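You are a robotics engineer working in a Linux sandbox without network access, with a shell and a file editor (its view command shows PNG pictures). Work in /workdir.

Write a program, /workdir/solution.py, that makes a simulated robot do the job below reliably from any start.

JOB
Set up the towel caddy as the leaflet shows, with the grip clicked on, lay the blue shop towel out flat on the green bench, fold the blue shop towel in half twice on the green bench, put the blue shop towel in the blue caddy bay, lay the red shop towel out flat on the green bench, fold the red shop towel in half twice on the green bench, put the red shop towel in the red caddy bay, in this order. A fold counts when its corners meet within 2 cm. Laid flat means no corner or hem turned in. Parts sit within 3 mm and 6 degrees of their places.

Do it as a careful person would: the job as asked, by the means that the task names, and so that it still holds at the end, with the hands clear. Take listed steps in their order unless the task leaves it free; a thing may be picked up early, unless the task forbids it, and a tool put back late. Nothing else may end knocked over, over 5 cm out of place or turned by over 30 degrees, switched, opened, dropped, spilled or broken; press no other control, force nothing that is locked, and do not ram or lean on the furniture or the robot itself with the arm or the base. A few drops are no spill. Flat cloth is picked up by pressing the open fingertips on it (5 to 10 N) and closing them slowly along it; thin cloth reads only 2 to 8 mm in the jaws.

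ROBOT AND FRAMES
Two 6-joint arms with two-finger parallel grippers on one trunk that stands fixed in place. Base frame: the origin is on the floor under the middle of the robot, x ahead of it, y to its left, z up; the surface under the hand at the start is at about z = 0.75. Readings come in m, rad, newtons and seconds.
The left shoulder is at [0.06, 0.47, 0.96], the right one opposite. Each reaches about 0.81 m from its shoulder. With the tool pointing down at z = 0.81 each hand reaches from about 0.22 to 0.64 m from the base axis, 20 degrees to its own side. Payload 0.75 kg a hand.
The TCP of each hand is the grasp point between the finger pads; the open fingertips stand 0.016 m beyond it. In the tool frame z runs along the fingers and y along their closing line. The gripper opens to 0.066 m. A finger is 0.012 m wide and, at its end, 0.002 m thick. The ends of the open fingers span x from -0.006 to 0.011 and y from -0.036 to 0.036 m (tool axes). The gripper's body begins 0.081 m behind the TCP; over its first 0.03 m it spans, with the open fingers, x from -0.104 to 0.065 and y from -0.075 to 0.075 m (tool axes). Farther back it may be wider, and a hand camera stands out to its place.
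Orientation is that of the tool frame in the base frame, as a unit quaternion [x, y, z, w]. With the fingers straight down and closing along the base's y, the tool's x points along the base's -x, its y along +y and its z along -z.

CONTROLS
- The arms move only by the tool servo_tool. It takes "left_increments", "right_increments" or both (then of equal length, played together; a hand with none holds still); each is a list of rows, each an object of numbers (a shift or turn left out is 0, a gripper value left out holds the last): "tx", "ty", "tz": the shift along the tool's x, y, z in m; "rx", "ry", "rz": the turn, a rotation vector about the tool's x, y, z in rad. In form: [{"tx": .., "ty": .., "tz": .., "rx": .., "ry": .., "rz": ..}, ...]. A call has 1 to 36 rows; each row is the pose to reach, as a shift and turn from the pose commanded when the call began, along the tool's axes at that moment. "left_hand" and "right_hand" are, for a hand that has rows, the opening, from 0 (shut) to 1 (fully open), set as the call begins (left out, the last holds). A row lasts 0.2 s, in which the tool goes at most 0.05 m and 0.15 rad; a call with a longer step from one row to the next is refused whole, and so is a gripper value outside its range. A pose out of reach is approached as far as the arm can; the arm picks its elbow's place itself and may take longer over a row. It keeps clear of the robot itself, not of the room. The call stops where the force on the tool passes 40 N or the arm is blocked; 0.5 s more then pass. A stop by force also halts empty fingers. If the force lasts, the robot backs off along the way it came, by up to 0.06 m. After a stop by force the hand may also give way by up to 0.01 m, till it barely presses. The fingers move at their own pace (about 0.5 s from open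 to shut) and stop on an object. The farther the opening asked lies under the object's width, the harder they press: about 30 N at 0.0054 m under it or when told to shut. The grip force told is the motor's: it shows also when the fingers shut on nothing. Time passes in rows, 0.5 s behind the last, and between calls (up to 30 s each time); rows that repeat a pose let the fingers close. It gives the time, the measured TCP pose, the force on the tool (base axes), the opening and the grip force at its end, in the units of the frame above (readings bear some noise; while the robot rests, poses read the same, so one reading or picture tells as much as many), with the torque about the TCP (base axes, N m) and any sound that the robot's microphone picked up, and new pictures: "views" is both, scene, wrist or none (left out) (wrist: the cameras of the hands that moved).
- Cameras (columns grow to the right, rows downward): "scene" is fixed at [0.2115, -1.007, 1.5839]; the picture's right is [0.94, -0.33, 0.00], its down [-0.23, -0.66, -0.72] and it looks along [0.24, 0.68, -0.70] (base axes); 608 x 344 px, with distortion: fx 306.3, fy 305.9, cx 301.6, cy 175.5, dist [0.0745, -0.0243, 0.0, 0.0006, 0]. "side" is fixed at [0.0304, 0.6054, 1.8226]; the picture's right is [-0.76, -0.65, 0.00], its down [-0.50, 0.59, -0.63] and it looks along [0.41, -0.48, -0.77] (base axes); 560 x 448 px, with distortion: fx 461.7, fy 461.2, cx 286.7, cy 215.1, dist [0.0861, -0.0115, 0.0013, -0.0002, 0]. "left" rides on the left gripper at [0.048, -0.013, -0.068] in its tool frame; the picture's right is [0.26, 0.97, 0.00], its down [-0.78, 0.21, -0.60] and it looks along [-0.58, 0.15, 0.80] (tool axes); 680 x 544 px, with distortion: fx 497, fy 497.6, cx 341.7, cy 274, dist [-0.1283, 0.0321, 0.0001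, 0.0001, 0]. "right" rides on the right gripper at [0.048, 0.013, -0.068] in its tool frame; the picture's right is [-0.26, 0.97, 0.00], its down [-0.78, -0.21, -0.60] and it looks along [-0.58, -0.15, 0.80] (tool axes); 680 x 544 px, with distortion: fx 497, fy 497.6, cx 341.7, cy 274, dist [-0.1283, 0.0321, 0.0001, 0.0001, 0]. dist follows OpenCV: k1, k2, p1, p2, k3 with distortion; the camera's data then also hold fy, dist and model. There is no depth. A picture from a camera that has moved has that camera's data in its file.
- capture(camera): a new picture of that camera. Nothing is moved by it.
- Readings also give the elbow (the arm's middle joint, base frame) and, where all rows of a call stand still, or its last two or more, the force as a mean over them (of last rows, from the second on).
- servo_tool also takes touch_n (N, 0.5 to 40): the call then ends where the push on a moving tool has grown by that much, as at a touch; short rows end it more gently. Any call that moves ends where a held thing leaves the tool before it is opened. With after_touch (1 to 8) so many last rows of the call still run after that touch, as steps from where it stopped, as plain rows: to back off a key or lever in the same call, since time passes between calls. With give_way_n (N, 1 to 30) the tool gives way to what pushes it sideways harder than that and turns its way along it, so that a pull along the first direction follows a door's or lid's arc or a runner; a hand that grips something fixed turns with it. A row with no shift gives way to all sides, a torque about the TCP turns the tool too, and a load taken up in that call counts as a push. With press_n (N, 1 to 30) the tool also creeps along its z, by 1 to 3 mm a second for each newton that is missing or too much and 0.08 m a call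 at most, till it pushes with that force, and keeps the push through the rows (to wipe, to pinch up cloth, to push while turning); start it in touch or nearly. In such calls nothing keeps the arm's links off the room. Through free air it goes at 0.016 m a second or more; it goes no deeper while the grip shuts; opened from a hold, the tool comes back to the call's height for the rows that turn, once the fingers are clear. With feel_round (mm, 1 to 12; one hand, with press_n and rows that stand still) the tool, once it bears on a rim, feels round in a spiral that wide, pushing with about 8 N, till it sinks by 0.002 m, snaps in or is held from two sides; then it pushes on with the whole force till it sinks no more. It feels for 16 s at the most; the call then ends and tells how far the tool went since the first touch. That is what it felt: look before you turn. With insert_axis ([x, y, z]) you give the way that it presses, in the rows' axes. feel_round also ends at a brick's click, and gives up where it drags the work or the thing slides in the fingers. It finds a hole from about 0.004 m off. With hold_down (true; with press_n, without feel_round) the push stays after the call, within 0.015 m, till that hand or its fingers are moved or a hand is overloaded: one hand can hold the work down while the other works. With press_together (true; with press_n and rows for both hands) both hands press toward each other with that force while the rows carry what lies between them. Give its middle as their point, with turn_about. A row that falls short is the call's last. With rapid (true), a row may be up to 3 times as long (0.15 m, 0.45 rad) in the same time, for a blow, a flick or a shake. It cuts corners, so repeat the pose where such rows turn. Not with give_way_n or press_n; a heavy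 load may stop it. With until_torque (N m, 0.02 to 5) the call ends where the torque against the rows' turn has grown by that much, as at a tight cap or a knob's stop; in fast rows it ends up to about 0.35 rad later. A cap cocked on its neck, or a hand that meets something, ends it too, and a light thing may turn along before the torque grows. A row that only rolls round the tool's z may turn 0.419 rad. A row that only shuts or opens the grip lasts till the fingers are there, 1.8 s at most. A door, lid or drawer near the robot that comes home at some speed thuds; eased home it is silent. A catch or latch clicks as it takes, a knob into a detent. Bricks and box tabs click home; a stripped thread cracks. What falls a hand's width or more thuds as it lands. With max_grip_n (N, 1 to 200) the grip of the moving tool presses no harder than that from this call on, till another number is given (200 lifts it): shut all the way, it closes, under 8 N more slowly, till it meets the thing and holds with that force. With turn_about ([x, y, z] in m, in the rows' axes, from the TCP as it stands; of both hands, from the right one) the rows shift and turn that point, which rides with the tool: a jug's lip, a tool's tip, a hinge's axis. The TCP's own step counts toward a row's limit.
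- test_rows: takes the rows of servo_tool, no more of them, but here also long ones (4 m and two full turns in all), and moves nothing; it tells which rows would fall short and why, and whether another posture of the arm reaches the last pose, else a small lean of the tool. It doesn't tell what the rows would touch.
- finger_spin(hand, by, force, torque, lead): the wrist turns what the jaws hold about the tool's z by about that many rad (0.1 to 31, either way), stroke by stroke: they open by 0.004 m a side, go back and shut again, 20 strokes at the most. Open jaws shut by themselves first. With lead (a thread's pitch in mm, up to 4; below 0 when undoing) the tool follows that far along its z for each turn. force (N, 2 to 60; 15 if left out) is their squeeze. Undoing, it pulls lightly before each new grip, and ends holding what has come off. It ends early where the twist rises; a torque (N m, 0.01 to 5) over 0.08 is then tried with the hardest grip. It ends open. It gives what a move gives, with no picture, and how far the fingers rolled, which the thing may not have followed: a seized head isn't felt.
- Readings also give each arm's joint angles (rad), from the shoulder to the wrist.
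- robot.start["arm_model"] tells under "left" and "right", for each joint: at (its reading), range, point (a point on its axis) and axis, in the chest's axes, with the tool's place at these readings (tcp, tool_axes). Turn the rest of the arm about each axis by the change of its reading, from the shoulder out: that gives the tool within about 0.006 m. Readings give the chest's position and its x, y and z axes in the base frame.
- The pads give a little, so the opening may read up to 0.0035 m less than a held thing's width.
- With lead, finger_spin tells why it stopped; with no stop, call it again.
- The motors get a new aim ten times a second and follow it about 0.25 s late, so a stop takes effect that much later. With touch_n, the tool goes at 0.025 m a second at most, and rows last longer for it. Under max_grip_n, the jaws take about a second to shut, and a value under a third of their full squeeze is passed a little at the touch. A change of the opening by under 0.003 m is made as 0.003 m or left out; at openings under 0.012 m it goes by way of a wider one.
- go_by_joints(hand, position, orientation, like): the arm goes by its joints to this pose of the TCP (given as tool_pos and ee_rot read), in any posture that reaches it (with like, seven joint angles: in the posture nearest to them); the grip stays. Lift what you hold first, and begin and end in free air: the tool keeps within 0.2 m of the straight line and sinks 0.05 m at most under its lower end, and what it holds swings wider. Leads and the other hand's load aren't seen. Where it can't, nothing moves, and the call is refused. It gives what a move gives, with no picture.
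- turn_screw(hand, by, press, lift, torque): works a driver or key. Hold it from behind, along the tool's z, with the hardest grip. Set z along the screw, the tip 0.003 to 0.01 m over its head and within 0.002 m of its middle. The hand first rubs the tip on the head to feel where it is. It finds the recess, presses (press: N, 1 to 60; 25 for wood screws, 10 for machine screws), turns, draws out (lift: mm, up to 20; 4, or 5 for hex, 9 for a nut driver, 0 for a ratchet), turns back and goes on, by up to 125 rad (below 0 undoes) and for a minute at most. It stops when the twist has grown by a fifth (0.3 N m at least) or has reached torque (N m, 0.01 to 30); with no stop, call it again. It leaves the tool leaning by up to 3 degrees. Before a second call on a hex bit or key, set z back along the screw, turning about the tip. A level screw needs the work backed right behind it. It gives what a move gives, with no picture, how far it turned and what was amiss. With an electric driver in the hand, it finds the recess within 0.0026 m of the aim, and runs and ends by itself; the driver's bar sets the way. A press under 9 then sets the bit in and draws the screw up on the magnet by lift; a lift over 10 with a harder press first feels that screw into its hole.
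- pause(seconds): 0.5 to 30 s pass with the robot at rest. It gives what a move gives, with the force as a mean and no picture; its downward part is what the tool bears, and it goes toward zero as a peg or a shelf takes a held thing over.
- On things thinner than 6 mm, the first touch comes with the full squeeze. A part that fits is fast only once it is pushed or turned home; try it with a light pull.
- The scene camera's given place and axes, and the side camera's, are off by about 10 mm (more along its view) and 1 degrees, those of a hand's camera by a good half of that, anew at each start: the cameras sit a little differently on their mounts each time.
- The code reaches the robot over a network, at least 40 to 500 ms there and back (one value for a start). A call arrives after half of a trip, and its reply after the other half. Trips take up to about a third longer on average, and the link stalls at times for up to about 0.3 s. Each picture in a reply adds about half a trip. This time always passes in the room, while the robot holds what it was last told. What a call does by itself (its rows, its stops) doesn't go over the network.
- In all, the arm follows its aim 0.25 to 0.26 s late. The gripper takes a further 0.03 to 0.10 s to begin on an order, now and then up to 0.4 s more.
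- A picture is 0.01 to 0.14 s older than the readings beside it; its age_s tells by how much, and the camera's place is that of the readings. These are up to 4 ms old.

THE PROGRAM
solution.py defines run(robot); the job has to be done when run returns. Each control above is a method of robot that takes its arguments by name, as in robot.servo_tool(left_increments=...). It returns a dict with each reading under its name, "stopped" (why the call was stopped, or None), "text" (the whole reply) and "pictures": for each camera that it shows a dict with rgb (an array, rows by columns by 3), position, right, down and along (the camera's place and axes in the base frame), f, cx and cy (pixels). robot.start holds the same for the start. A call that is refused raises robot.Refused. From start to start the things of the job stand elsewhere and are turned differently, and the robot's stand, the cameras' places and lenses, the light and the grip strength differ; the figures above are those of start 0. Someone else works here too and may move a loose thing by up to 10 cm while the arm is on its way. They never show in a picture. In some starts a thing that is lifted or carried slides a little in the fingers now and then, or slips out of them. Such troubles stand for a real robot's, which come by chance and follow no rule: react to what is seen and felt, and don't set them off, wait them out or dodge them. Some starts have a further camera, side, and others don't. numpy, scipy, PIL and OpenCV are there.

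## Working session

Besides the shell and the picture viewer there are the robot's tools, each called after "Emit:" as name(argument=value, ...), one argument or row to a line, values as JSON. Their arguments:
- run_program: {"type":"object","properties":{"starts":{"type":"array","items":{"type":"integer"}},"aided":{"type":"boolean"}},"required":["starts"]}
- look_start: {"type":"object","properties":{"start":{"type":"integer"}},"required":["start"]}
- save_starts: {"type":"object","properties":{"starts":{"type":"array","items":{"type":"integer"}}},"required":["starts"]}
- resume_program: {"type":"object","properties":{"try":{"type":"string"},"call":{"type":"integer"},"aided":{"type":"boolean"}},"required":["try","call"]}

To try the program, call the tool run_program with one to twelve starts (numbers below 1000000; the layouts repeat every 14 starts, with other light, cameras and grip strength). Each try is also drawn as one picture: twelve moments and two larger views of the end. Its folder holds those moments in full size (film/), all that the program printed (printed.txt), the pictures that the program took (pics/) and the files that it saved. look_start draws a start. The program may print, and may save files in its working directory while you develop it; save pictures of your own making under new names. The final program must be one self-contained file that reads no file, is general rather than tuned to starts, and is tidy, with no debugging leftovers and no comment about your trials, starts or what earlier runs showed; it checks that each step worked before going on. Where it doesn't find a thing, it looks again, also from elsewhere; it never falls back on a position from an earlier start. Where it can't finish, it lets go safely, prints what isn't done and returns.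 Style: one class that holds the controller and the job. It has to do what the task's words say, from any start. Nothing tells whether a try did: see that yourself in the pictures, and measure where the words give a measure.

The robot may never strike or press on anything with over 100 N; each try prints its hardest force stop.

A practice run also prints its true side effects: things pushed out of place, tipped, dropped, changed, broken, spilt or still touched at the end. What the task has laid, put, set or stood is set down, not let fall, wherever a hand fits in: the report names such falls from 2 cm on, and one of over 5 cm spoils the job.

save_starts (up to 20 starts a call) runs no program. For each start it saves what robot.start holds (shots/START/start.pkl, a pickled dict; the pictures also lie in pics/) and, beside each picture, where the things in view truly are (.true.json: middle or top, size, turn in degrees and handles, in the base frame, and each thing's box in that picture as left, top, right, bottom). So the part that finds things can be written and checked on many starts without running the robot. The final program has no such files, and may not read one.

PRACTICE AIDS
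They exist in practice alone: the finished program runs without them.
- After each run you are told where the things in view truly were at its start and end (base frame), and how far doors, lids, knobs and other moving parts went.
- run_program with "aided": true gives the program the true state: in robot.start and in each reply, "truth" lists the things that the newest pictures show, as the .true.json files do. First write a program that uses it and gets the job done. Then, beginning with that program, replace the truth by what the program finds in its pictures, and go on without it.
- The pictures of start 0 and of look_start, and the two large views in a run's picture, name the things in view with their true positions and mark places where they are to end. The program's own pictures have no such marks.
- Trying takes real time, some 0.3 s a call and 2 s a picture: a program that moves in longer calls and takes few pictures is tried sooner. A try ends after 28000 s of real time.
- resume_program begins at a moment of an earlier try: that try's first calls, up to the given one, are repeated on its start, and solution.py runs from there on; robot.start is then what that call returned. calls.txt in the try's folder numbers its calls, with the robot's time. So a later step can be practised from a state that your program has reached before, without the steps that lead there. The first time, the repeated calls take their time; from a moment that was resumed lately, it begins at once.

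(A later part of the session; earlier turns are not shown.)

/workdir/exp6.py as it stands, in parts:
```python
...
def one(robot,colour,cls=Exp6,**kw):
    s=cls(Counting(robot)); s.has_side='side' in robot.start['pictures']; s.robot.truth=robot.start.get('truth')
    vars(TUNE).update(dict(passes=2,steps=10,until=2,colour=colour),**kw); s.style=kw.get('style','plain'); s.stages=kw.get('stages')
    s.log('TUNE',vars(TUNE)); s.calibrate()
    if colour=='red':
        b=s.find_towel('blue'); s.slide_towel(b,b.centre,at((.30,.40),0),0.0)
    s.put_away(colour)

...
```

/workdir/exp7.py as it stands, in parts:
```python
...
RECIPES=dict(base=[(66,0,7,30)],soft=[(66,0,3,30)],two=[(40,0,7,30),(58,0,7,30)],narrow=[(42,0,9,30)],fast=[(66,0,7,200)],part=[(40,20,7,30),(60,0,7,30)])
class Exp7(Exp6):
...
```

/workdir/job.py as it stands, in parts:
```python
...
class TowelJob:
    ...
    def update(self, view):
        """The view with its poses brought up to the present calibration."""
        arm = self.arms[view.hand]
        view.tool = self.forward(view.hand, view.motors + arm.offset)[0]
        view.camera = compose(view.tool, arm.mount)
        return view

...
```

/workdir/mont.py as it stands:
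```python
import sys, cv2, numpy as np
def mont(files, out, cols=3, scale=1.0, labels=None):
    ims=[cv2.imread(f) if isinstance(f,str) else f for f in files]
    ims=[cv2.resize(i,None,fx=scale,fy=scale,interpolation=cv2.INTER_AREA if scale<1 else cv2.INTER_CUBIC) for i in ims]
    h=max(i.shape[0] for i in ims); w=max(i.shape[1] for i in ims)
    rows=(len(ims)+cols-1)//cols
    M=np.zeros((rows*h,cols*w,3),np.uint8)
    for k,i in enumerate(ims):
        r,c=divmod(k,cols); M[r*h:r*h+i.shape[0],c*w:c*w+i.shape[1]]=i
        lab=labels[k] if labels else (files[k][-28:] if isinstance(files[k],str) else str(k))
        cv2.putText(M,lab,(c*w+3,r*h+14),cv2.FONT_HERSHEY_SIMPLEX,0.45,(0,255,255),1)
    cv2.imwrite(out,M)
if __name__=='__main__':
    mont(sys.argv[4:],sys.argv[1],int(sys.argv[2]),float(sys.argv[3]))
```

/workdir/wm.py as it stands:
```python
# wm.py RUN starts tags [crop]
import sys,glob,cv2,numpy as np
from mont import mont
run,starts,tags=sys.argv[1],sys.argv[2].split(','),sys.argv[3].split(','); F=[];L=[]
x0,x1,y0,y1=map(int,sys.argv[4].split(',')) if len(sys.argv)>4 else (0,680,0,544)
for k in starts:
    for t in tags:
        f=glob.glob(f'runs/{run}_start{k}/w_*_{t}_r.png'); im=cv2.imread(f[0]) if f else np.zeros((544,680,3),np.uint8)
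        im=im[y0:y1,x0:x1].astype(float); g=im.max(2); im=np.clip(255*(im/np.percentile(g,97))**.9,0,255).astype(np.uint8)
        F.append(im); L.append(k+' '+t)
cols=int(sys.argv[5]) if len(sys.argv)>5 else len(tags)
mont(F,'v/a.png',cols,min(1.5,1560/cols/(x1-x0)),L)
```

View /workdir/v/a.png

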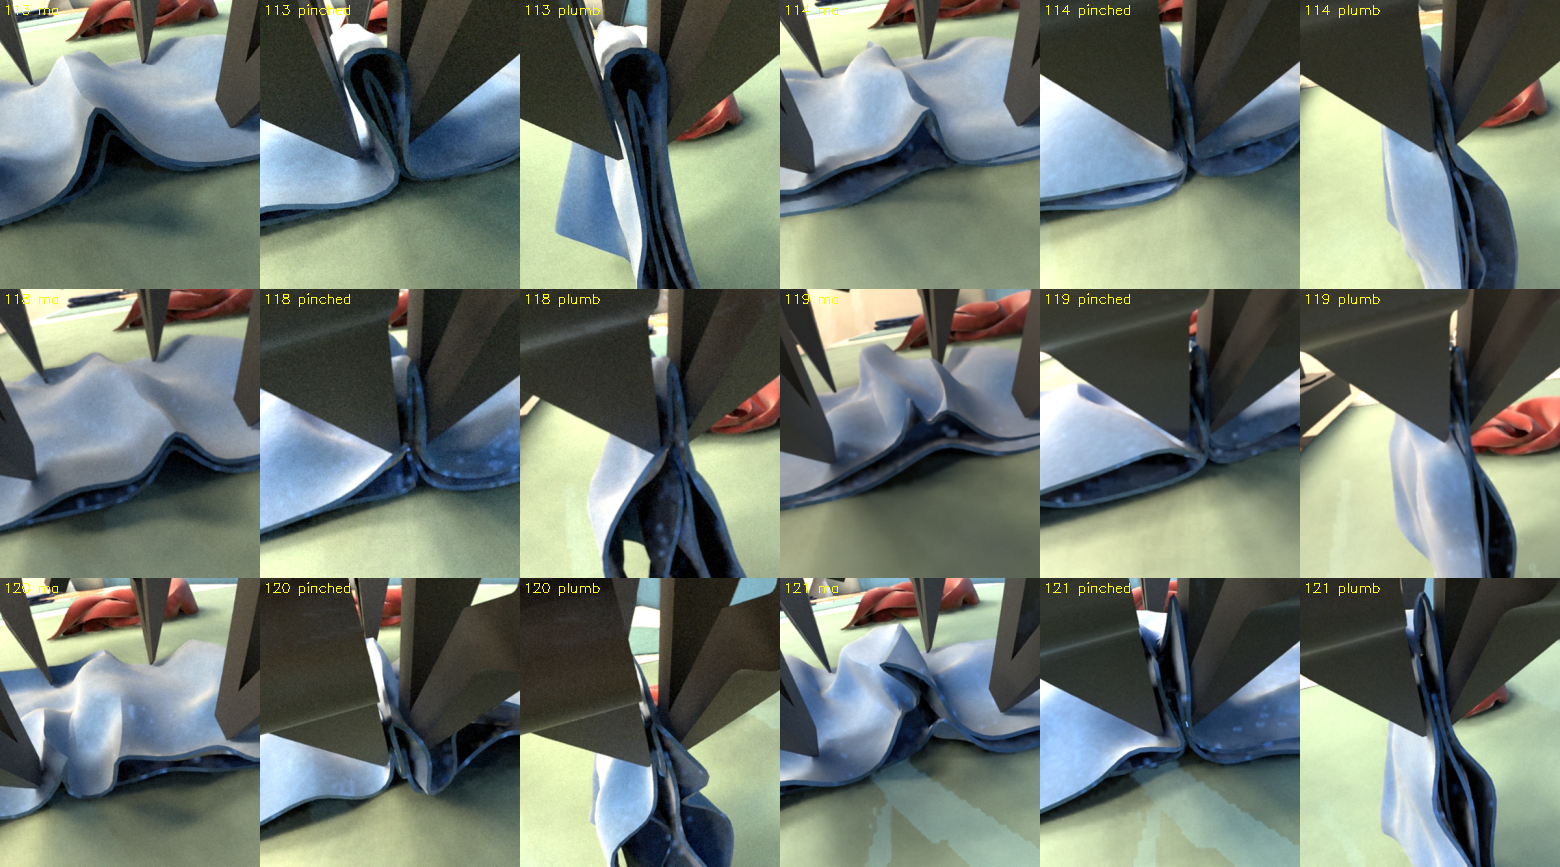

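```bash
cd /workdir && cat > solution.py <<'E'
import sys; sys.path.insert(0,'/workdir')
from exp7 import *
RECIPES.update(a=[(32,20,7,30),(53,0,7,30)],b=[(32,24,7,30),(58,0,7,30)],c=[(31,14,7,30),(50,0,7,30)])
@guarded
def run(robot):
    Exp7.tried=True; Exp7.plan=['abc'[K%3]]
    one(robot,'blue',cls=Exp7,passes=3,steps=13)
E
grep -v "TEXT\|unmoved\|taut\|saved" runs/067_start130/log.txt | cut -c1-170 | grep "STATE\|SEEN\|slide\|pinched\|TROUB\|stretched" | head -60
```

```text
[45 80s] SEEN blue area 0.238 sides [218, 132, 251, 31] curl [-3, -1, 46, -3] bend [7, 1, 36, 2] TRUE [[[320, 310, 1], [263, 245, 1], [245, 111, 1], [380, 222, 1]], 0.24,
[45 80s] STATE blue None
[53 89s] slide left 13 50.7 0.0 0.00308
[63 108s] SEEN blue area 0.257 sides [46, 230, 121, 251] curl [-1, -8, 1, 34] bend [9, 10, 2, 40] TRUE [[[307, 82, 1], [339, -16, 2], [431, -116, 1], [444, 60, 1]], 0.27,
[72 119s] pinched [[[0.7, -0.997, 1.9], 0.0016, 0.5], [[0.431, -2.6, 2.0], 0.0016, 0.35]]
[99 156s] SEEN blue area 0.955 sides [276, 265, 267, 274] curl [4, 7, 1, 7] bend [3, 3, 3, 2] TRUE [[[292, 145, 1], [288, -123, 2], [548, -147, 5], [559, 122, 11]], 0.96,
[99 156s] STATE blue 0
[121 188s] SEEN blue area 0.962 sides [274, 268, 270, 274] curl [4, 2, 2, 7] bend [2, 2, 3, 2] TRUE [[[293, 145, 1], [286, -127, 2], [550, -147, 5], [560, 124, 10]], 0.96
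[143 220s] SEEN blue area 0.962 sides [273, 270, 269, 272] curl [4, 2, 0, 1] bend [3, 1, 2, 2] TRUE [[[292, 143, 1], [288, -129, 2], [558, -143, 6], [562, 129, 5]], 0.96,
[166 250s] SEEN blue area 0.984 sides [277, 272, 272, 276] curl [3, 0, -1, 1] bend [1, 1, 1, 2] TRUE [[[290, 141, 1], [286, -134, 6], [559, -145, 6], [566, 129, 7]], 0.99
[190 281s] SEEN blue area 0.99 sides [274, 275, 274, 276] curl [1, 1, -1, 0] bend [1, 1, 1, 1] TRUE [[[292, 137, 2], [284, -137, 6], [560, -145, 6], [569, 131, 8]], 0.99,
[190 281s] STATE blue 0
[198 292s] pinched [[[1.5, -1.2, 0.983], 0.002, 0.35], [[1.5, 2.8, 2.5], 0.002, 0.35]]
[199 292s] TRUE pinched [[312, 141, 2], [300, -136, 5], [542, -147, 6], [555, 129, 7]] 0.9 0.77 maxd 369
[217 318s] SEEN blue area 0.499 sides [137, 279, 138, 276] curl [2, 1, 1, 1] bend [1, 2, 1, 1] TRUE [[[389, 124, 1], [388, -153, 1], [387, -153, 8], [385, 123, 10]], 0.52
[217 318s] STATE blue 1
[223 325s] slide left 13 -89.6 0.012 0.0134
[241 356s] SEEN blue area 0.496 sides [276, 137, 275, 138] curl [1, 3, 0, 2] bend [2, 2, 2, 1] TRUE [[[392, 124, 1], [389, -152, 1], [388, -152, 8], [389, 123, 9]], 0.5, 
[241 356s] STATE blue 1
[249 365s] slide left 13 -89.5 0.0 0.0
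[259 384s] SEEN blue area 0.494 sides [277, 137, 275, 136] curl [0, 3, 0, 2] bend [2, 1, 1, 1] TRUE [[[542, -75, 1], [267, -90, 1], [267, -89, 8], [541, -71, 9]], 0.51, 0
[259 384s] STATE blue 1
[268 396s] slide right 13 175.5 0.0 0.00165
[277 414s] SEEN blue area 0.499 sides [138, 279, 137, 277] curl [3, 2, 2, 1] bend [1, 1, 1, 1] TRUE [[[270, 64, 1], [544, 39, 1], [543, 37, 8], [270, 60, 9]], 0.51, 0.761
[277 414s] STATE blue 1
[286 426s] slide right 13 -174.8 0.0 0.00144
[295 446s] SEEN blue area 0.496 sides [277, 137, 275, 136] curl [0, 2, 0, 2] bend [2, 1, 1, 1] TRUE [[[542, -75, 1], [268, -97, 1], [268, -95, 8], [541, -72, 9]], 0.51, 0
[295 446s] STATE blue 1
[304 458s] slide right 13 174.7 0.0 0.0016
[313 476s] SEEN blue area 0.499 sides [138, 279, 138, 276] curl [2, 2, 2, 1] bend [1, 1, 1, 1] TRUE [[[269, 63, 1], [543, 40, 1], [542, 39, 8], [270, 59, 9]], 0.51, 0.761
[313 476s] STATE blue 1
[322 488s] slide right 13 -175.1 0.0 0.00173
[331 509s] SEEN blue area 0.497 sides [279, 138, 275, 137] curl [1, 3, 0, 2] bend [2, 1, 1, 1] TRUE [[[543, -77, 1], [267, -92, 1], [268, -91, 8], [541, -74, 9]], 0.51, 0
[331 509s] STATE blue 1
[340 520s] slide right 13 175.9 0.0 0.00152
[349 539s] SEEN blue area 0.5 sides [137, 280, 137, 276] curl [2, 2, 2, 0] bend [1, 1, 1, 1] TRUE [[[268, 60, 1], [543, 42, 1], [542, 41, 8], [269, 57, 9]], 0.51, 0.761, 
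```

Emit:
run_program(
  starts=[137,138,139,140,141,142,143,144,145,146,147,148],
  aided=true,
)

```text
start 137: the program ran to its end; ended at 444 s after 264 calls; force stops 0; side effects: none; picture: runs/068_start137/film.png
truly, at the start (base frame, m): towel caddy middle [0.396, -0.402, 0.772], turned -87.0 degrees; caddy divider middle [0.586, -0.394, 0.792], turned -87.0 degrees; blue name clip middle [0.258, -0.408, 0.776], turned -87.0 degrees; red name clip middle [0.354, -0.404, 0.776], turned -87.0 degrees; divider grip middle [0.446, -0.4, 0.769], turned -87.0 degrees; blue shop towel middle [0.297, 0.231, 0.768], its own corners [[0.32, 0.31, 0.751], [0.263, 0.245, 0.751], [0.245, 0.111, 0.751], [0.38, 0.222, 0.751]], 24% lying open; green bench top [0.52, -0.05, 0.75], turned -90.0 degrees; blue caddy bay top [0.296, -0.406, 0.756], turned -87.0 degrees; red shop towel middle [0.499, 0.257, 0.767], its own corners [[0.396, 0.22, 0.752], [0.456, 0.223, 0.751], [0.594, 0.3, 0.751], [0.478, 0.359, 0.751]], 28% lying open; red caddy bay top [0.49, -0.398, 0.756], turned -87.0 degrees; towel caddy leaflet middle [0.745, -0.37, 0.883], turned -87.0 degrees
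truly, at the end (base frame, m): towel caddy middle [0.396, -0.402, 0.772], turned -87.0 degrees; caddy divider middle [0.586, -0.394, 0.792], turned -87.0 degrees; blue name clip middle [0.258, -0.408, 0.776], turned -87.0 degrees; red name clip middle [0.354, -0.404, 0.776], turned -87.0 degrees; divider grip middle [0.446, -0.4, 0.769], turned -87.0 degrees; blue shop towel middle [0.474, -0.017, 0.755], its own corners [[0.387, -0.058, 0.752], [0.406, -0.078, 0.752], [0.405, -0.079, 0.759], [0.411, -0.081, 0.752]], 27% lying open; green bench top [0.52, -0.05, 0.75], turned -90.0 degrees; blue caddy bay top [0.296, -0.406, 0.756], turned -87.0 degrees; red shop towel middle [0.499, 0.257, 0.767], its own corners [[0.396, 0.22, 0.752], [0.456, 0.223, 0.751], [0.594, 0.3, 0.751], [0.478, 0.359, 0.751]], 28% lying open; red caddy bay top [0.49, -0.398, 0.756], turned -87.0 degrees; mug middle [0.39, -0.77, 0.972], turned -120.0 degrees; mug middle [0.57, -0.75, 0.972], turned -160.0 degrees
FAILED see log

start 138: the program ran to its end; ended at 425 s after 271 calls; force stops 1, the hardest at 40 N; side effects: none; picture: runs/068_start138/film.png
truly, at the start (base frame, m): towel caddy middle [0.406, -0.404, 0.772], turned -95.0 degrees; caddy divider middle [0.595, -0.419, 0.792], turned -95.0 degrees; blue name clip middle [0.268, -0.393, 0.776], turned -95.0 degrees; red name clip middle [0.364, -0.401, 0.776], turned -95.0 degrees; divider grip middle [0.456, -0.408, 0.769], turned -95.0 degrees; blue shop towel middle [0.297, 0.231, 0.768], its own corners [[0.32, 0.31, 0.751], [0.263, 0.245, 0.751], [0.245, 0.111, 0.751], [0.38, 0.222, 0.751]], 24% lying open; green bench top [0.52, -0.05, 0.75], turned -90.0 degrees; blue caddy bay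 top [0.306, -0.396, 0.756], turned -95.0 degrees; red shop towel middle [0.499, 0.257, 0.767], its own corners [[0.396, 0.22, 0.752], [0.456, 0.223, 0.751], [0.594, 0.3, 0.751], [0.478, 0.359, 0.751]], 28% lying open; red caddy bay top [0.499, -0.412, 0.756], turned -95.0 degrees; towel caddy leaflet middle [0.754, -0.357, 0.883], turned -91.0 degrees
truly, at the end (base frame, m): towel caddy middle [0.406, -0.404, 0.772], turned -95.0 degrees; caddy divider middle [0.595, -0.419, 0.792], turned -95.0 degrees; blue name clip middle [0.268, -0.393, 0.776], turned -95.0 degrees; red name clip middle [0.364, -0.401, 0.776], turned -95.0 degrees; divider grip middle [0.456, -0.408, 0.769], turned -95.0 degrees; blue shop towel middle [0.477, -0.02, 0.754], its own corners [[0.41, -0.083, 0.752], [0.408, -0.084, 0.754], [0.409, -0.083, 0.761], [0.414, -0.082, 0.751]], 26% lying open; green bench top [0.52, -0.05, 0.75], turned -90.0 degrees; blue caddy bay top [0.306, -0.396, 0.756], turned -95.0 degrees; red shop towel middle [0.499, 0.257, 0.767], its own corners [[0.396, 0.22, 0.752], [0.456, 0.223, 0.751], [0.594, 0.3, 0.751], [0.478, 0.359, 0.751]], 28% lying open; red caddy bay top [0.499, -0.412, 0.756], turned -95.0 degrees; mug middle [0.39, -0.77, 0.972], turned -120.0 degrees; mug middle [0.57, -0.75, 0.972], turned -160.0 degrees

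start 139: the program ran to its end; ended at 408 s after 267 calls; force stops 0; side effects: none; picture: runs/068_start139/film.png
truly, at the start (base frame, m): towel caddy middle [0.405, -0.379, 0.772], turned -97.0 degrees; caddy divider middle [0.594, -0.402, 0.792], turned -97.0 degrees; blue name clip middle [0.268, -0.363, 0.776], turned -97.0 degrees; red name clip middle [0.364, -0.374, 0.776], turned -97.0 degrees; divider grip middle [0.455, -0.385, 0.769], turned -97.0 degrees; blue shop towel middle [0.296, 0.231, 0.768], its own corners [[0.32, 0.31, 0.751], [0.263, 0.245, 0.751], [0.245, 0.111, 0.751], [0.38, 0.222, 0.751]], 24% lying open; green bench top [0.52, -0.05, 0.75], turned -90.0 degrees; blue caddy bay top [0.306, -0.367, 0.756], turned -97.0 degrees; red shop towel middle [0.499, 0.257, 0.767], its own corners [[0.396, 0.221, 0.752], [0.456, 0.223, 0.751], [0.594, 0.3, 0.751], [0.478, 0.359, 0.751]], 28% lying open; red caddy bay top [0.499, -0.391, 0.756], turned -97.0 degrees
truly, at the end (base frame, m): towel caddy middle [0.405, -0.379, 0.772], turned -97.0 degrees; caddy divider middle [0.594, -0.402, 0.792], turned -97.0 degrees; blue name clip middle [0.268, -0.363, 0.776], turned -97.0 degrees; red name clip middle [0.364, -0.374, 0.776], turned -97.0 degrees; divider grip middle [0.455, -0.385, 0.769], turned -97.0 degrees; blue shop towel middle [0.481, -0.014, 0.754], its own corners [[0.411, -0.078, 0.752], [0.405, -0.065, 0.753], [0.418, -0.082, 0.752], [0.421, -0.08, 0.751]], 26% lying open; green bench top [0.52, -0.05, 0.75], turned -90.0 degrees; blue caddy bay top [0.306, -0.367, 0.756], turned -97.0 degrees; red shop towel middle [0.499, 0.257, 0.767], its own corners [[0.396, 0.221, 0.752], [0.456, 0.223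, 0.751], [0.594, 0.3, 0.751], [0.478, 0.359, 0.751]], 28% lying open; red caddy bay top [0.499, -0.391, 0.756], turned -97.0 degrees; mug middle [0.39, -0.77, 0.972], turned -120.0 degrees; mug middle [0.57, -0.75, 0.972], turned -160.0 degrees

start 140: the program ran to its end; ended at 499 s after 268 calls; force stops 0; side effects: none; picture: runs/068_start140/film.png
truly, at the start (base frame, m): towel caddy middle [0.417, -0.388, 0.772], turned -86.0 degrees; caddy divider middle [0.607, -0.374, 0.792], turned -86.0 degrees; blue name clip middle [0.28, -0.398, 0.776], turned -86.0 degrees; red name clip middle [0.375, -0.391, 0.776], turned -86.0 degrees; divider grip middle [0.467, -0.384, 0.769], turned -86.0 degrees; blue shop towel middle [0.297, 0.231, 0.768], its own corners [[0.32, 0.31, 0.751], [0.263, 0.245, 0.751], [0.245, 0.111, 0.751], [0.38, 0.222, 0.751]], 24% lying open; green bench top [0.52, -0.05, 0.75], turned -90.0 degrees; blue caddy bay top [0.318, -0.395, 0.756], turned -86.0 degrees; red shop towel middle [0.499, 0.257, 0.767], its own corners [[0.396, 0.22, 0.752], [0.456, 0.223, 0.751], [0.594, 0.3, 0.751], [0.478, 0.359, 0.751]], 28% lying open; red caddy bay top [0.511, -0.381, 0.756], turned -86.0 degrees; towel caddy leaflet middle [0.759, -0.38, 0.883], turned -90.0 degrees
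truly, at the end (base frame, m): towel caddy middle [0.417, -0.388, 0.772], turned -86.0 degrees; caddy divider middle [0.607, -0.374, 0.792], turned -86.0 degrees; blue name clip middle [0.28, -0.398, 0.776], turned -86.0 degrees; red name clip middle [0.375, -0.391, 0.776], turned -86.0 degrees; divider grip middle [0.467, -0.384, 0.769], turned -86.0 degrees; blue shop towel middle [0.483, -0.019, 0.756], its own corners [[0.421, -0.088, 0.753], [0.434, -0.092, 0.754], [0.416, -0.084, 0.754], [0.424, -0.084, 0.751]], 25% lying open; green bench top [0.52, -0.05, 0.75], turned -90.0 degrees; blue caddy bay top [0.318, -0.395, 0.756], turned -86.0 degrees; red shop towel middle [0.499, 0.257, 0.767], its own corners [[0.396, 0.22, 0.752], [0.456, 0.223, 0.751], [0.594, 0.3, 0.751], [0.478, 0.359, 0.751]], 28% lying open; red caddy bay top [0.511, -0.381, 0.756], turned -86.0 degrees; mug middle [0.39, -0.77, 0.972], turned -120.0 degrees; mug middle [0.57, -0.75, 0.972], turned -160.0 degrees

start 141: the program ran to its end; ended at 416 s after 266 calls; force stops 1, the hardest at 40 N; side effects: none; picture: runs/068_start141/film.png
truly, at the start (base frame, m): towel caddy middle [0.417, -0.382, 0.772], turned -82.0 degrees; caddy divider middle [0.605, -0.355, 0.792], turned -82.0 degrees; blue name clip middle [0.28, -0.401, 0.776], turned -82.0 degrees; red name clip middle [0.375, -0.388, 0.776], turned -82.0 degrees; divider grip middle [0.466, -0.375, 0.769], turned -82.0 degrees; blue shop towel middle [0.296, 0.231, 0.768], its own corners [[0.32, 0.31, 0.751], [0.263, 0.245, 0.751], [0.245, 0.111, 0.751], [0.38, 0.222, 0.751]], 24% lying open; green bench top [0.52, -0.05, 0.75], turned -90.0 degrees; blue caddy bay top [0.318, -0.396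, 0.756], turned -82.0 degrees; red shop towel middle [0.499, 0.257, 0.767], its own corners [[0.396, 0.221, 0.752], [0.456, 0.223, 0.751], [0.594, 0.3, 0.751], [0.478, 0.359, 0.751]], 28% lying open; red caddy bay top [0.51, -0.369, 0.756], turned -82.0 degrees
truly, at the end (base frame, m): towel caddy middle [0.417, -0.382, 0.772], turned -82.0 degrees; caddy divider middle [0.605, -0.355, 0.792], turned -82.0 degrees; blue name clip middle [0.28, -0.401, 0.776], turned -82.0 degrees; red name clip middle [0.375, -0.388, 0.776], turned -82.0 degrees; divider grip middle [0.466, -0.375, 0.769], turned -82.0 degrees; blue shop towel middle [0.471, -0.009, 0.754], its own corners [[0.401, -0.069, 0.751], [0.4, -0.076, 0.752], [0.403, -0.078, 0.758], [0.413, -0.07, 0.751]], 27% lying open; green bench top [0.52, -0.05, 0.75], turned -90.0 degrees; blue caddy bay top [0.318, -0.396, 0.756], turned -82.0 degrees; red shop towel middle [0.499, 0.257, 0.767], its own corners [[0.396, 0.221, 0.752], [0.456, 0.223, 0.751], [0.594, 0.3, 0.751], [0.478, 0.359, 0.751]], 28% lying open; red caddy bay top [0.51, -0.369, 0.756], turned -82.0 degrees; mug middle [0.39, -0.77, 0.972], turned -120.0 degrees; mug middle [0.57, -0.75, 0.972], turned -160.0 degrees

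start 142: the program ran to its end; ended at 416 s after 268 calls; force stops 0; side effects: none; picture: runs/068_start142/film.png
truly, at the start (base frame, m): towel caddy middle [0.427, -0.388, 0.772], turned -96.0 degrees; caddy divider middle [0.616, -0.408, 0.792], turned -96.0 degrees; blue name clip middle [0.29, -0.374, 0.776], turned -96.0 degrees; red name clip middle [0.385, -0.384, 0.776], turned -96.0 degrees; divider grip middle [0.477, -0.393, 0.769], turned -96.0 degrees; blue shop towel middle [0.297, 0.231, 0.768], its own corners [[0.32, 0.31, 0.751], [0.263, 0.245, 0.751], [0.245, 0.111, 0.751], [0.38, 0.222, 0.751]], 24% lying open; green bench top [0.52, -0.05, 0.75], turned -90.0 degrees; blue caddy bay top [0.328, -0.378, 0.756], turned -96.0 degrees; red shop towel middle [0.499, 0.257, 0.767], its own corners [[0.396, 0.22, 0.752], [0.456, 0.223, 0.751], [0.594, 0.3, 0.751], [0.478, 0.359, 0.751]], 28% lying open; red caddy bay top [0.52, -0.398, 0.756], turned -96.0 degrees
truly, at the end (base frame, m): towel caddy middle [0.427, -0.388, 0.772], turned -96.0 degrees; caddy divider middle [0.616, -0.408, 0.792], turned -96.0 degrees; blue name clip middle [0.29, -0.374, 0.776], turned -96.0 degrees; red name clip middle [0.385, -0.384, 0.776], turned -96.0 degrees; divider grip middle [0.477, -0.393, 0.769], turned -96.0 degrees; blue shop towel middle [0.48, -0.014, 0.754], its own corners [[0.398, -0.064, 0.753], [0.42, -0.081, 0.753], [0.414, -0.08, 0.762], [0.418, -0.077, 0.753]], 27% lying open; green bench top [0.52, -0.05, 0.75], turned -90.0 degrees; blue caddy bay top [0.328, -0.378, 0.756], turned -96.0 degrees; red shop towel middle [0.499, 0.257, 0.767], its own corners [[0.396, 0.22, 0.752], [0.456, 0.223, 0.751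], [0.594, 0.3, 0.751], [0.478, 0.359, 0.751]], 28% lying open; red caddy bay top [0.52, -0.398, 0.756], turned -96.0 degrees; mug middle [0.39, -0.77, 0.972], turned -120.0 degrees; mug middle [0.57, -0.75, 0.972], turned -160.0 degrees

start 143: the program ran to its end; ended at 500 s after 272 calls; force stops 1, the hardest at 40 N; side effects: none; picture: runs/068_start143/film.png
truly, at the start (base frame, m): towel caddy middle [0.408, -0.375, 0.772], turned -91.0 degrees; caddy divider middle [0.598, -0.376, 0.792], turned -91.0 degrees; blue name clip middle [0.27, -0.373, 0.776], turned -91.0 degrees; red name clip middle [0.366, -0.374, 0.776], turned -91.0 degrees; divider grip middle [0.458, -0.375, 0.769], turned -91.0 degrees; blue shop towel middle [0.297, 0.231, 0.768], its own corners [[0.32, 0.31, 0.751], [0.263, 0.245, 0.751], [0.245, 0.111, 0.751], [0.38, 0.222, 0.751]], 24% lying open; green bench top [0.52, -0.05, 0.75], turned -90.0 degrees; blue caddy bay top [0.308, -0.374, 0.756], turned -91.0 degrees; red shop towel middle [0.499, 0.257, 0.767], its own corners [[0.396, 0.22, 0.752], [0.456, 0.223, 0.751], [0.594, 0.3, 0.751], [0.478, 0.359, 0.751]], 28% lying open; red caddy bay top [0.502, -0.376, 0.756], turned -91.0 degrees
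truly, at the end (base frame, m): towel caddy middle [0.408, -0.375, 0.772], turned -91.0 degrees; caddy divider middle [0.598, -0.376, 0.792], turned -91.0 degrees; blue name clip middle [0.27, -0.373, 0.776], turned -91.0 degrees; red name clip middle [0.366, -0.374, 0.776], turned -91.0 degrees; divider grip middle [0.458, -0.375, 0.769], turned -91.0 degrees; blue shop towel middle [0.472, -0.016, 0.755], its own corners [[0.394, -0.069, 0.751], [0.395, -0.075, 0.752], [0.41, -0.085, 0.76], [0.412, -0.08, 0.753]], 27% lying open; green bench top [0.52, -0.05, 0.75], turned -90.0 degrees; blue caddy bay top [0.308, -0.374, 0.756], turned -91.0 degrees; red shop towel middle [0.499, 0.257, 0.767], its own corners [[0.396, 0.22, 0.752], [0.456, 0.223, 0.751], [0.594, 0.3, 0.751], [0.478, 0.359, 0.751]], 28% lying open; red caddy bay top [0.502, -0.376, 0.756], turned -91.0 degrees; mug middle [0.39, -0.77, 0.972], turned -120.0 degrees; mug middle [0.57, -0.75, 0.972], turned -160.0 degrees

start 144: the program ran to its end; ended at 407 s after 265 calls; force stops 0; side effects: none; picture: runs/068_start144/film.png
truly, at the start (base frame, m): towel caddy middle [0.429, -0.403, 0.772], turned -94.0 degrees; caddy divider middle [0.618, -0.418, 0.792], turned -94.0 degrees; blue name clip middle [0.291, -0.393, 0.776], turned -94.0 degrees; red name clip middle [0.387, -0.4, 0.776], turned -94.0 degrees; divider grip middle [0.479, -0.407, 0.769], turned -94.0 degrees; blue shop towel middle [0.296, 0.231, 0.768], its own corners [[0.32, 0.31, 0.751], [0.263, 0.245, 0.751], [0.245, 0.111, 0.751], [0.38, 0.222, 0.751]], 24% lying open; green bench top [0.52, -0.05, 0.75], turned -90.0 degrees; blue caddy bay top [0.329, -0.396, 0.756], turned -94.0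 degrees; red shop towel middle [0.499, 0.257, 0.767], its own corners [[0.396, 0.221, 0.752], [0.456, 0.223, 0.751], [0.594, 0.3, 0.751], [0.478, 0.359, 0.751]], 28% lying open; red caddy bay top [0.523, -0.41, 0.756], turned -94.0 degrees; mug middle [0.39, -0.77, 0.972], turned -120.0 degrees; towel caddy leaflet middle [0.759, -0.38, 0.883], turned -90.0 degrees
truly, at the end (base frame, m): towel caddy middle [0.429, -0.403, 0.772], turned -94.0 degrees; caddy divider middle [0.618, -0.418, 0.792], turned -94.0 degrees; blue name clip middle [0.291, -0.393, 0.776], turned -94.0 degrees; red name clip middle [0.387, -0.4, 0.776], turned -94.0 degrees; divider grip middle [0.479, -0.407, 0.769], turned -94.0 degrees; blue shop towel middle [0.472, -0.014, 0.755], its own corners [[0.406, -0.076, 0.752], [0.404, -0.081, 0.753], [0.404, -0.082, 0.76], [0.414, -0.076, 0.751]], 26% lying open; green bench top [0.52, -0.05, 0.75], turned -90.0 degrees; blue caddy bay top [0.329, -0.396, 0.756], turned -94.0 degrees; red shop towel middle [0.499, 0.257, 0.767], its own corners [[0.396, 0.221, 0.752], [0.456, 0.223, 0.751], [0.594, 0.3, 0.751], [0.478, 0.359, 0.751]], 28% lying open; red caddy bay top [0.523, -0.41, 0.756], turned -94.0 degrees; mug middle [0.39, -0.77, 0.972], turned -120.0 degrees; mug middle [0.57, -0.75, 0.972], turned -160.0 degrees

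start 145: the program ran to its end; ended at 392 s after 265 calls; force stops 0; side effects: none; picture: runs/068_start145/film.png
truly, at the start (base frame, m): towel caddy middle [0.402, -0.376, 0.772], turned -94.0 degrees; caddy divider middle [0.591, -0.388, 0.792], turned -94.0 degrees; blue name clip middle [0.264, -0.368, 0.776], turned -94.0 degrees; red name clip middle [0.36, -0.374, 0.776], turned -94.0 degrees; divider grip middle [0.452, -0.38, 0.769], turned -94.0 degrees; blue shop towel middle [0.297, 0.231, 0.768], its own corners [[0.32, 0.31, 0.751], [0.263, 0.245, 0.751], [0.245, 0.111, 0.751], [0.38, 0.222, 0.751]], 24% lying open; green bench top [0.52, -0.05, 0.75], turned -90.0 degrees; blue caddy bay top [0.302, -0.37, 0.756], turned -94.0 degrees; red shop towel middle [0.499, 0.257, 0.767], its own corners [[0.396, 0.22, 0.752], [0.456, 0.223, 0.751], [0.594, 0.3, 0.751], [0.478, 0.359, 0.751]], 28% lying open; red caddy bay top [0.495, -0.382, 0.756], turned -94.0 degrees; towel caddy leaflet middle [0.759, -0.38, 0.883], turned -90.0 degrees
truly, at the end (base frame, m): towel caddy middle [0.402, -0.376, 0.772], turned -94.0 degrees; caddy divider middle [0.591, -0.388, 0.792], turned -94.0 degrees; blue name clip middle [0.264, -0.368, 0.776], turned -94.0 degrees; red name clip middle [0.36, -0.374, 0.776], turned -94.0 degrees; divider grip middle [0.452, -0.38, 0.769], turned -94.0 degrees; blue shop towel middle [0.487, -0.019, 0.755], its own corners [[0.42, -0.085, 0.754], [0.418, -0.075, 0.754], [0.431, -0.093, 0.758], [0.427, -0.087, 0.752]], 27% lying open; green bench top [0.52, -0.05, 0.75], turned -90.0 degrees; blue caddy bay top [0.302, -0.37, 0.756], turned -94.0 degrees; red shop towel middle [0.499, 0.257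, 0.767], its own corners [[0.396, 0.22, 0.752], [0.456, 0.223, 0.751], [0.594, 0.3, 0.751], [0.478, 0.359, 0.751]], 28% lying open; red caddy bay top [0.495, -0.382, 0.756], turned -94.0 degrees; mug middle [0.39, -0.77, 0.972], turned -120.0 degrees; mug middle [0.57, -0.75, 0.972], turned -160.0 degrees

start 146: the program ran to its end; ended at 422 s after 271 calls; force stops 1, the hardest at 40 N; side effects: none; picture: runs/068_start146/film.png
truly, at the start (base frame, m): towel caddy middle [0.406, -0.4, 0.772], turned -89.0 degrees; caddy divider middle [0.596, -0.398, 0.792], turned -89.0 degrees; blue name clip middle [0.268, -0.401, 0.776], turned -89.0 degrees; red name clip middle [0.364, -0.4, 0.776], turned -89.0 degrees; divider grip middle [0.456, -0.399, 0.769], turned -89.0 degrees; blue shop towel middle [0.297, 0.231, 0.768], its own corners [[0.32, 0.31, 0.751], [0.263, 0.245, 0.751], [0.245, 0.111, 0.751], [0.38, 0.222, 0.751]], 24% lying open; green bench top [0.52, -0.05, 0.75], turned -90.0 degrees; blue caddy bay top [0.306, -0.401, 0.756], turned -89.0 degrees; red shop towel middle [0.499, 0.257, 0.767], its own corners [[0.396, 0.22, 0.752], [0.456, 0.223, 0.751], [0.594, 0.3, 0.751], [0.478, 0.359, 0.751]], 28% lying open; red caddy bay top [0.5, -0.399, 0.756], turned -89.0 degrees; towel caddy leaflet middle [0.739, -0.416, 0.883], turned -91.0 degrees
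truly, at the end (base frame, m): towel caddy middle [0.406, -0.4, 0.772], turned -89.0 degrees; caddy divider middle [0.596, -0.398, 0.792], turned -89.0 degrees; blue name clip middle [0.268, -0.401, 0.776], turned -89.0 degrees; red name clip middle [0.364, -0.4, 0.776], turned -89.0 degrees; divider grip middle [0.456, -0.399, 0.769], turned -89.0 degrees; blue shop towel middle [0.468, -0.012, 0.755], its own corners [[0.382, -0.05, 0.758], [0.397, -0.07, 0.751], [0.402, -0.08, 0.759], [0.395, -0.06, 0.752]], 28% lying open; green bench top [0.52, -0.05, 0.75], turned -90.0 degrees; blue caddy bay top [0.306, -0.401, 0.756], turned -89.0 degrees; red shop towel middle [0.499, 0.257, 0.767], its own corners [[0.396, 0.22, 0.752], [0.456, 0.223, 0.751], [0.594, 0.3, 0.751], [0.478, 0.359, 0.751]], 28% lying open; red caddy bay top [0.5, -0.399, 0.756], turned -89.0 degrees; mug middle [0.39, -0.77, 0.972], turned -120.0 degrees

start 147: the program ran to its end; ended at 581 s after 323 calls; force stops 1, the hardest at 40 N; side effects: none; picture: runs/068_start147/film.png
truly, at the start (base frame, m): towel caddy middle [0.422, -0.408, 0.772], turned -100.0 degrees; caddy divider middle [0.61, -0.44, 0.792], turned -100.0 degrees; blue name clip middle [0.286, -0.384, 0.776], turned -100.0 degrees; red name clip middle [0.381, -0.4, 0.776], turned -100.0 degrees; divider grip middle [0.472, -0.416, 0.769], turned -100.0 degrees; blue shop towel middle [0.297, 0.231, 0.768], its own corners [[0.32, 0.31, 0.751], [0.263, 0.245, 0.751], [0.245, 0.111, 0.751], [0.38, 0.222, 0.751]], 24% lying open; green bench top [0.52, -0.05, 0.75], turned -90.0 degrees; blue caddy bay top [0.324, -0.391, 0.756], turned -100.0 degrees; red shop towel middle [0.499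, 0.257, 0.767], its own corners [[0.396, 0.22, 0.752], [0.456, 0.223, 0.751], [0.594, 0.3, 0.751], [0.478, 0.359, 0.751]], 28% lying open; red caddy bay top [0.515, -0.424, 0.756], turned -100.0 degrees; mug middle [0.39, -0.77, 0.972], turned -120.0 degrees
truly, at the end (base frame, m): towel caddy middle [0.422, -0.408, 0.772], turned -100.0 degrees; caddy divider middle [0.61, -0.44, 0.792], turned -100.0 degrees; blue name clip middle [0.286, -0.384, 0.776], turned -100.0 degrees; red name clip middle [0.381, -0.4, 0.776], turned -100.0 degrees; divider grip middle [0.472, -0.416, 0.769], turned -100.0 degrees; blue shop towel middle [0.473, -0.009, 0.754], its own corners [[0.393, -0.054, 0.752], [0.405, -0.074, 0.751], [0.403, -0.075, 0.759], [0.409, -0.068, 0.751]], 27% lying open; green bench top [0.52, -0.05, 0.75], turned -90.0 degrees; blue caddy bay top [0.324, -0.391, 0.756], turned -100.0 degrees; red shop towel middle [0.499, 0.257, 0.767], its own corners [[0.396, 0.22, 0.752], [0.456, 0.223, 0.751], [0.594, 0.3, 0.751], [0.478, 0.359, 0.751]], 28% lying open; red caddy bay top [0.515, -0.424, 0.756], turned -100.0 degrees; mug middle [0.39, -0.77, 0.972], turned -120.0 degrees; mug middle [0.57, -0.75, 0.972], turned -160.0 degrees

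start 148: the program ran to its end; ended at 405 s after 271 calls; force stops 1, the hardest at 40 N; side effects: none; picture: runs/068_start148/film.png
truly, at the start (base frame, m): towel caddy middle [0.422, -0.39, 0.772], turned -95.0 degrees; caddy divider middle [0.611, -0.407, 0.792], turned -95.0 degrees; blue name clip middle [0.285, -0.377, 0.776], turned -95.0 degrees; red name clip middle [0.38, -0.386, 0.776], turned -95.0 degrees; divider grip middle [0.472, -0.394, 0.769], turned -95.0 degrees; blue shop towel middle [0.296, 0.231, 0.768], its own corners [[0.32, 0.31, 0.751], [0.263, 0.245, 0.751], [0.245, 0.111, 0.751], [0.38, 0.222, 0.751]], 24% lying open; green bench top [0.52, -0.05, 0.75], turned -90.0 degrees; blue caddy bay top [0.323, -0.381, 0.756], turned -95.0 degrees; red shop towel middle [0.499, 0.257, 0.767], its own corners [[0.396, 0.221, 0.752], [0.456, 0.223, 0.751], [0.594, 0.3, 0.751], [0.478, 0.359, 0.751]], 28% lying open; red caddy bay top [0.516, -0.398, 0.756], turned -95.0 degrees; towel caddy leaflet middle [0.759, -0.38, 0.883], turned -90.0 degrees; mug middle [0.39, -0.77, 0.972], turned -120.0 degrees; mug middle [0.57, -0.75, 0.972], turned -160.0 degrees
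truly, at the end (base frame, m): towel caddy middle [0.422, -0.39, 0.772], turned -95.0 degrees; caddy divider middle [0.611, -0.407, 0.792], turned -95.0 degrees; blue name clip middle [0.285, -0.377, 0.776], turned -95.0 degrees; red name clip middle [0.38, -0.386, 0.776], turned -95.0 degrees; divider grip middle [0.472, -0.394, 0.769], turned -95.0 degrees; blue shop towel middle [0.487, -0.018, 0.755], its own corners [[0.418, -0.078, 0.753], [0.428, -0.083, 0.754], [0.428, -0.091, 0.761], [0.425, -0.081, 0.751]], 27% lying open; green bench top [0.52, -0.05, 0.75], turned -90.0 degrees; blue caddy bay top [0.323, -0.381, 0.756], turned -95.0 degrees; red shop towel middle [0.499, 0.257, 0.767], its own corners [[0.396, 0.221, 0.752], [0.456, 0.223, 0.751], [0.594, 0.3, 0.751], [0.478, 0.359, 0.751]], 28% lying open; red caddy bay top [0.516, -0.398, 0.756], turned -95.0 degrees; mug middle [0.39, -0.77, 0.972], turned -120.0 degrees; mug middle [0.57, -0.75, 0.972], turned -160.0 degrees
```

```bash
cd /workdir; python3 an6.py 068 | awk '{print substr("abc",$1%3+1,1),$0}' | sort; python3 wm.py 068 138,141,144,147,139,142,145,148,137,140,143,146 ma,pinched,plumb 120,560,80,520 6
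```

```text
a 138 z [3,1,1,8] strip x-mid [139,138,-137,-137] drawn in [-24,-24,32,32] plumb z [29,27,28,34] end [4,6,5] [-1,-2,-1] [1,2,4,11] MAX 11 w [48,44]
a 141 z [9,1,1,6] strip x-mid [132,134,-139,-143] drawn in [-29,-30,31,32] plumb z [37,31,32,36] end [12,13,10] [1,-6,-8] [1,1,2,8] MAX 15 w [68,44]
a 144 z [10,1,1,7] strip x-mid [138,140,-137,-137] drawn in [-26,-25,32,33] plumb z [32,28,31,38] end [8,10,10] [0,-5,-6] [1,2,3,10] MAX 15 w [65,62]
a 147 z [2,1,1,7] strip x-mid [136,136,-138,-140] drawn in [-21,-20,29,29] plumb z [28,15,30,30] end [16,4,6] [14,-6,-7] [1,2,1,9] MAX 24 w [62,85]
b 139 z [10,1,1,2] strip x-mid [140,139,-137,-135] drawn in [-24,-23,34,38] plumb z [32,27,23,42] end [10,16,3] [2,15,-2] [1,2,3,2] MAX 22 w [32,45]
b 142 z [13,1,1,8] strip x-mid [139,144,-129,-134] drawn in [-25,-20,32,32] plumb z [33,14,38,37] end [20,-2,4] [13,-4,-3] [3,3,3,12] MAX 28 w [40,40]
b 145 z [9,1,1,6] strip x-mid [142,140,-133,-133] drawn in [-28,-26,31,31] plumb z [33,25,26,39] end [7,9,-4] [2,12,-6] [2,4,4,8] MAX 23 w [32,42]
b 148 z [4,1,1,7] strip x-mid [144,142,-130,-129] drawn in [-27,-27,36,31] plumb z [31,27,34,36] end [7,-3,-3] [3,-2,-10] [1,3,4,11] MAX 18 w [42,42]
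c 137 z [3,1,1,6] strip x-mid [139,140,-137,-137] drawn in [-31,-30,28,28] plumb z [30,15,29,31] end [24,5,6] [23,3,2] [2,2,2,9] MAX 33 w [38,44]
c 140 z [3,1,1,3] strip x-mid [140,139,-136,-136] drawn in [-18,-17,29,28] plumb z [25,29,30,33] end [3,-10,8] [-4,-8,0] [1,3,4,4] MAX 20 w [51,54]
c 143 z [3,1,1,6] strip x-mid [137,137,-139,-138] drawn in [-26,-16,21,30] plumb z [28,13,13,32] end [18,17,2] [11,5,-5] [3,1,2,10] MAX 24 w [41,40]
c 146 z [3,1,1,6] strip x-mid [135,136,-140,-141] drawn in [-20,-20,30,30] plumb z [20,12,30,35] end [13,-2,-7] [10,-10,-20] [2,8,1,9] MAX 36 w [32,99]
```

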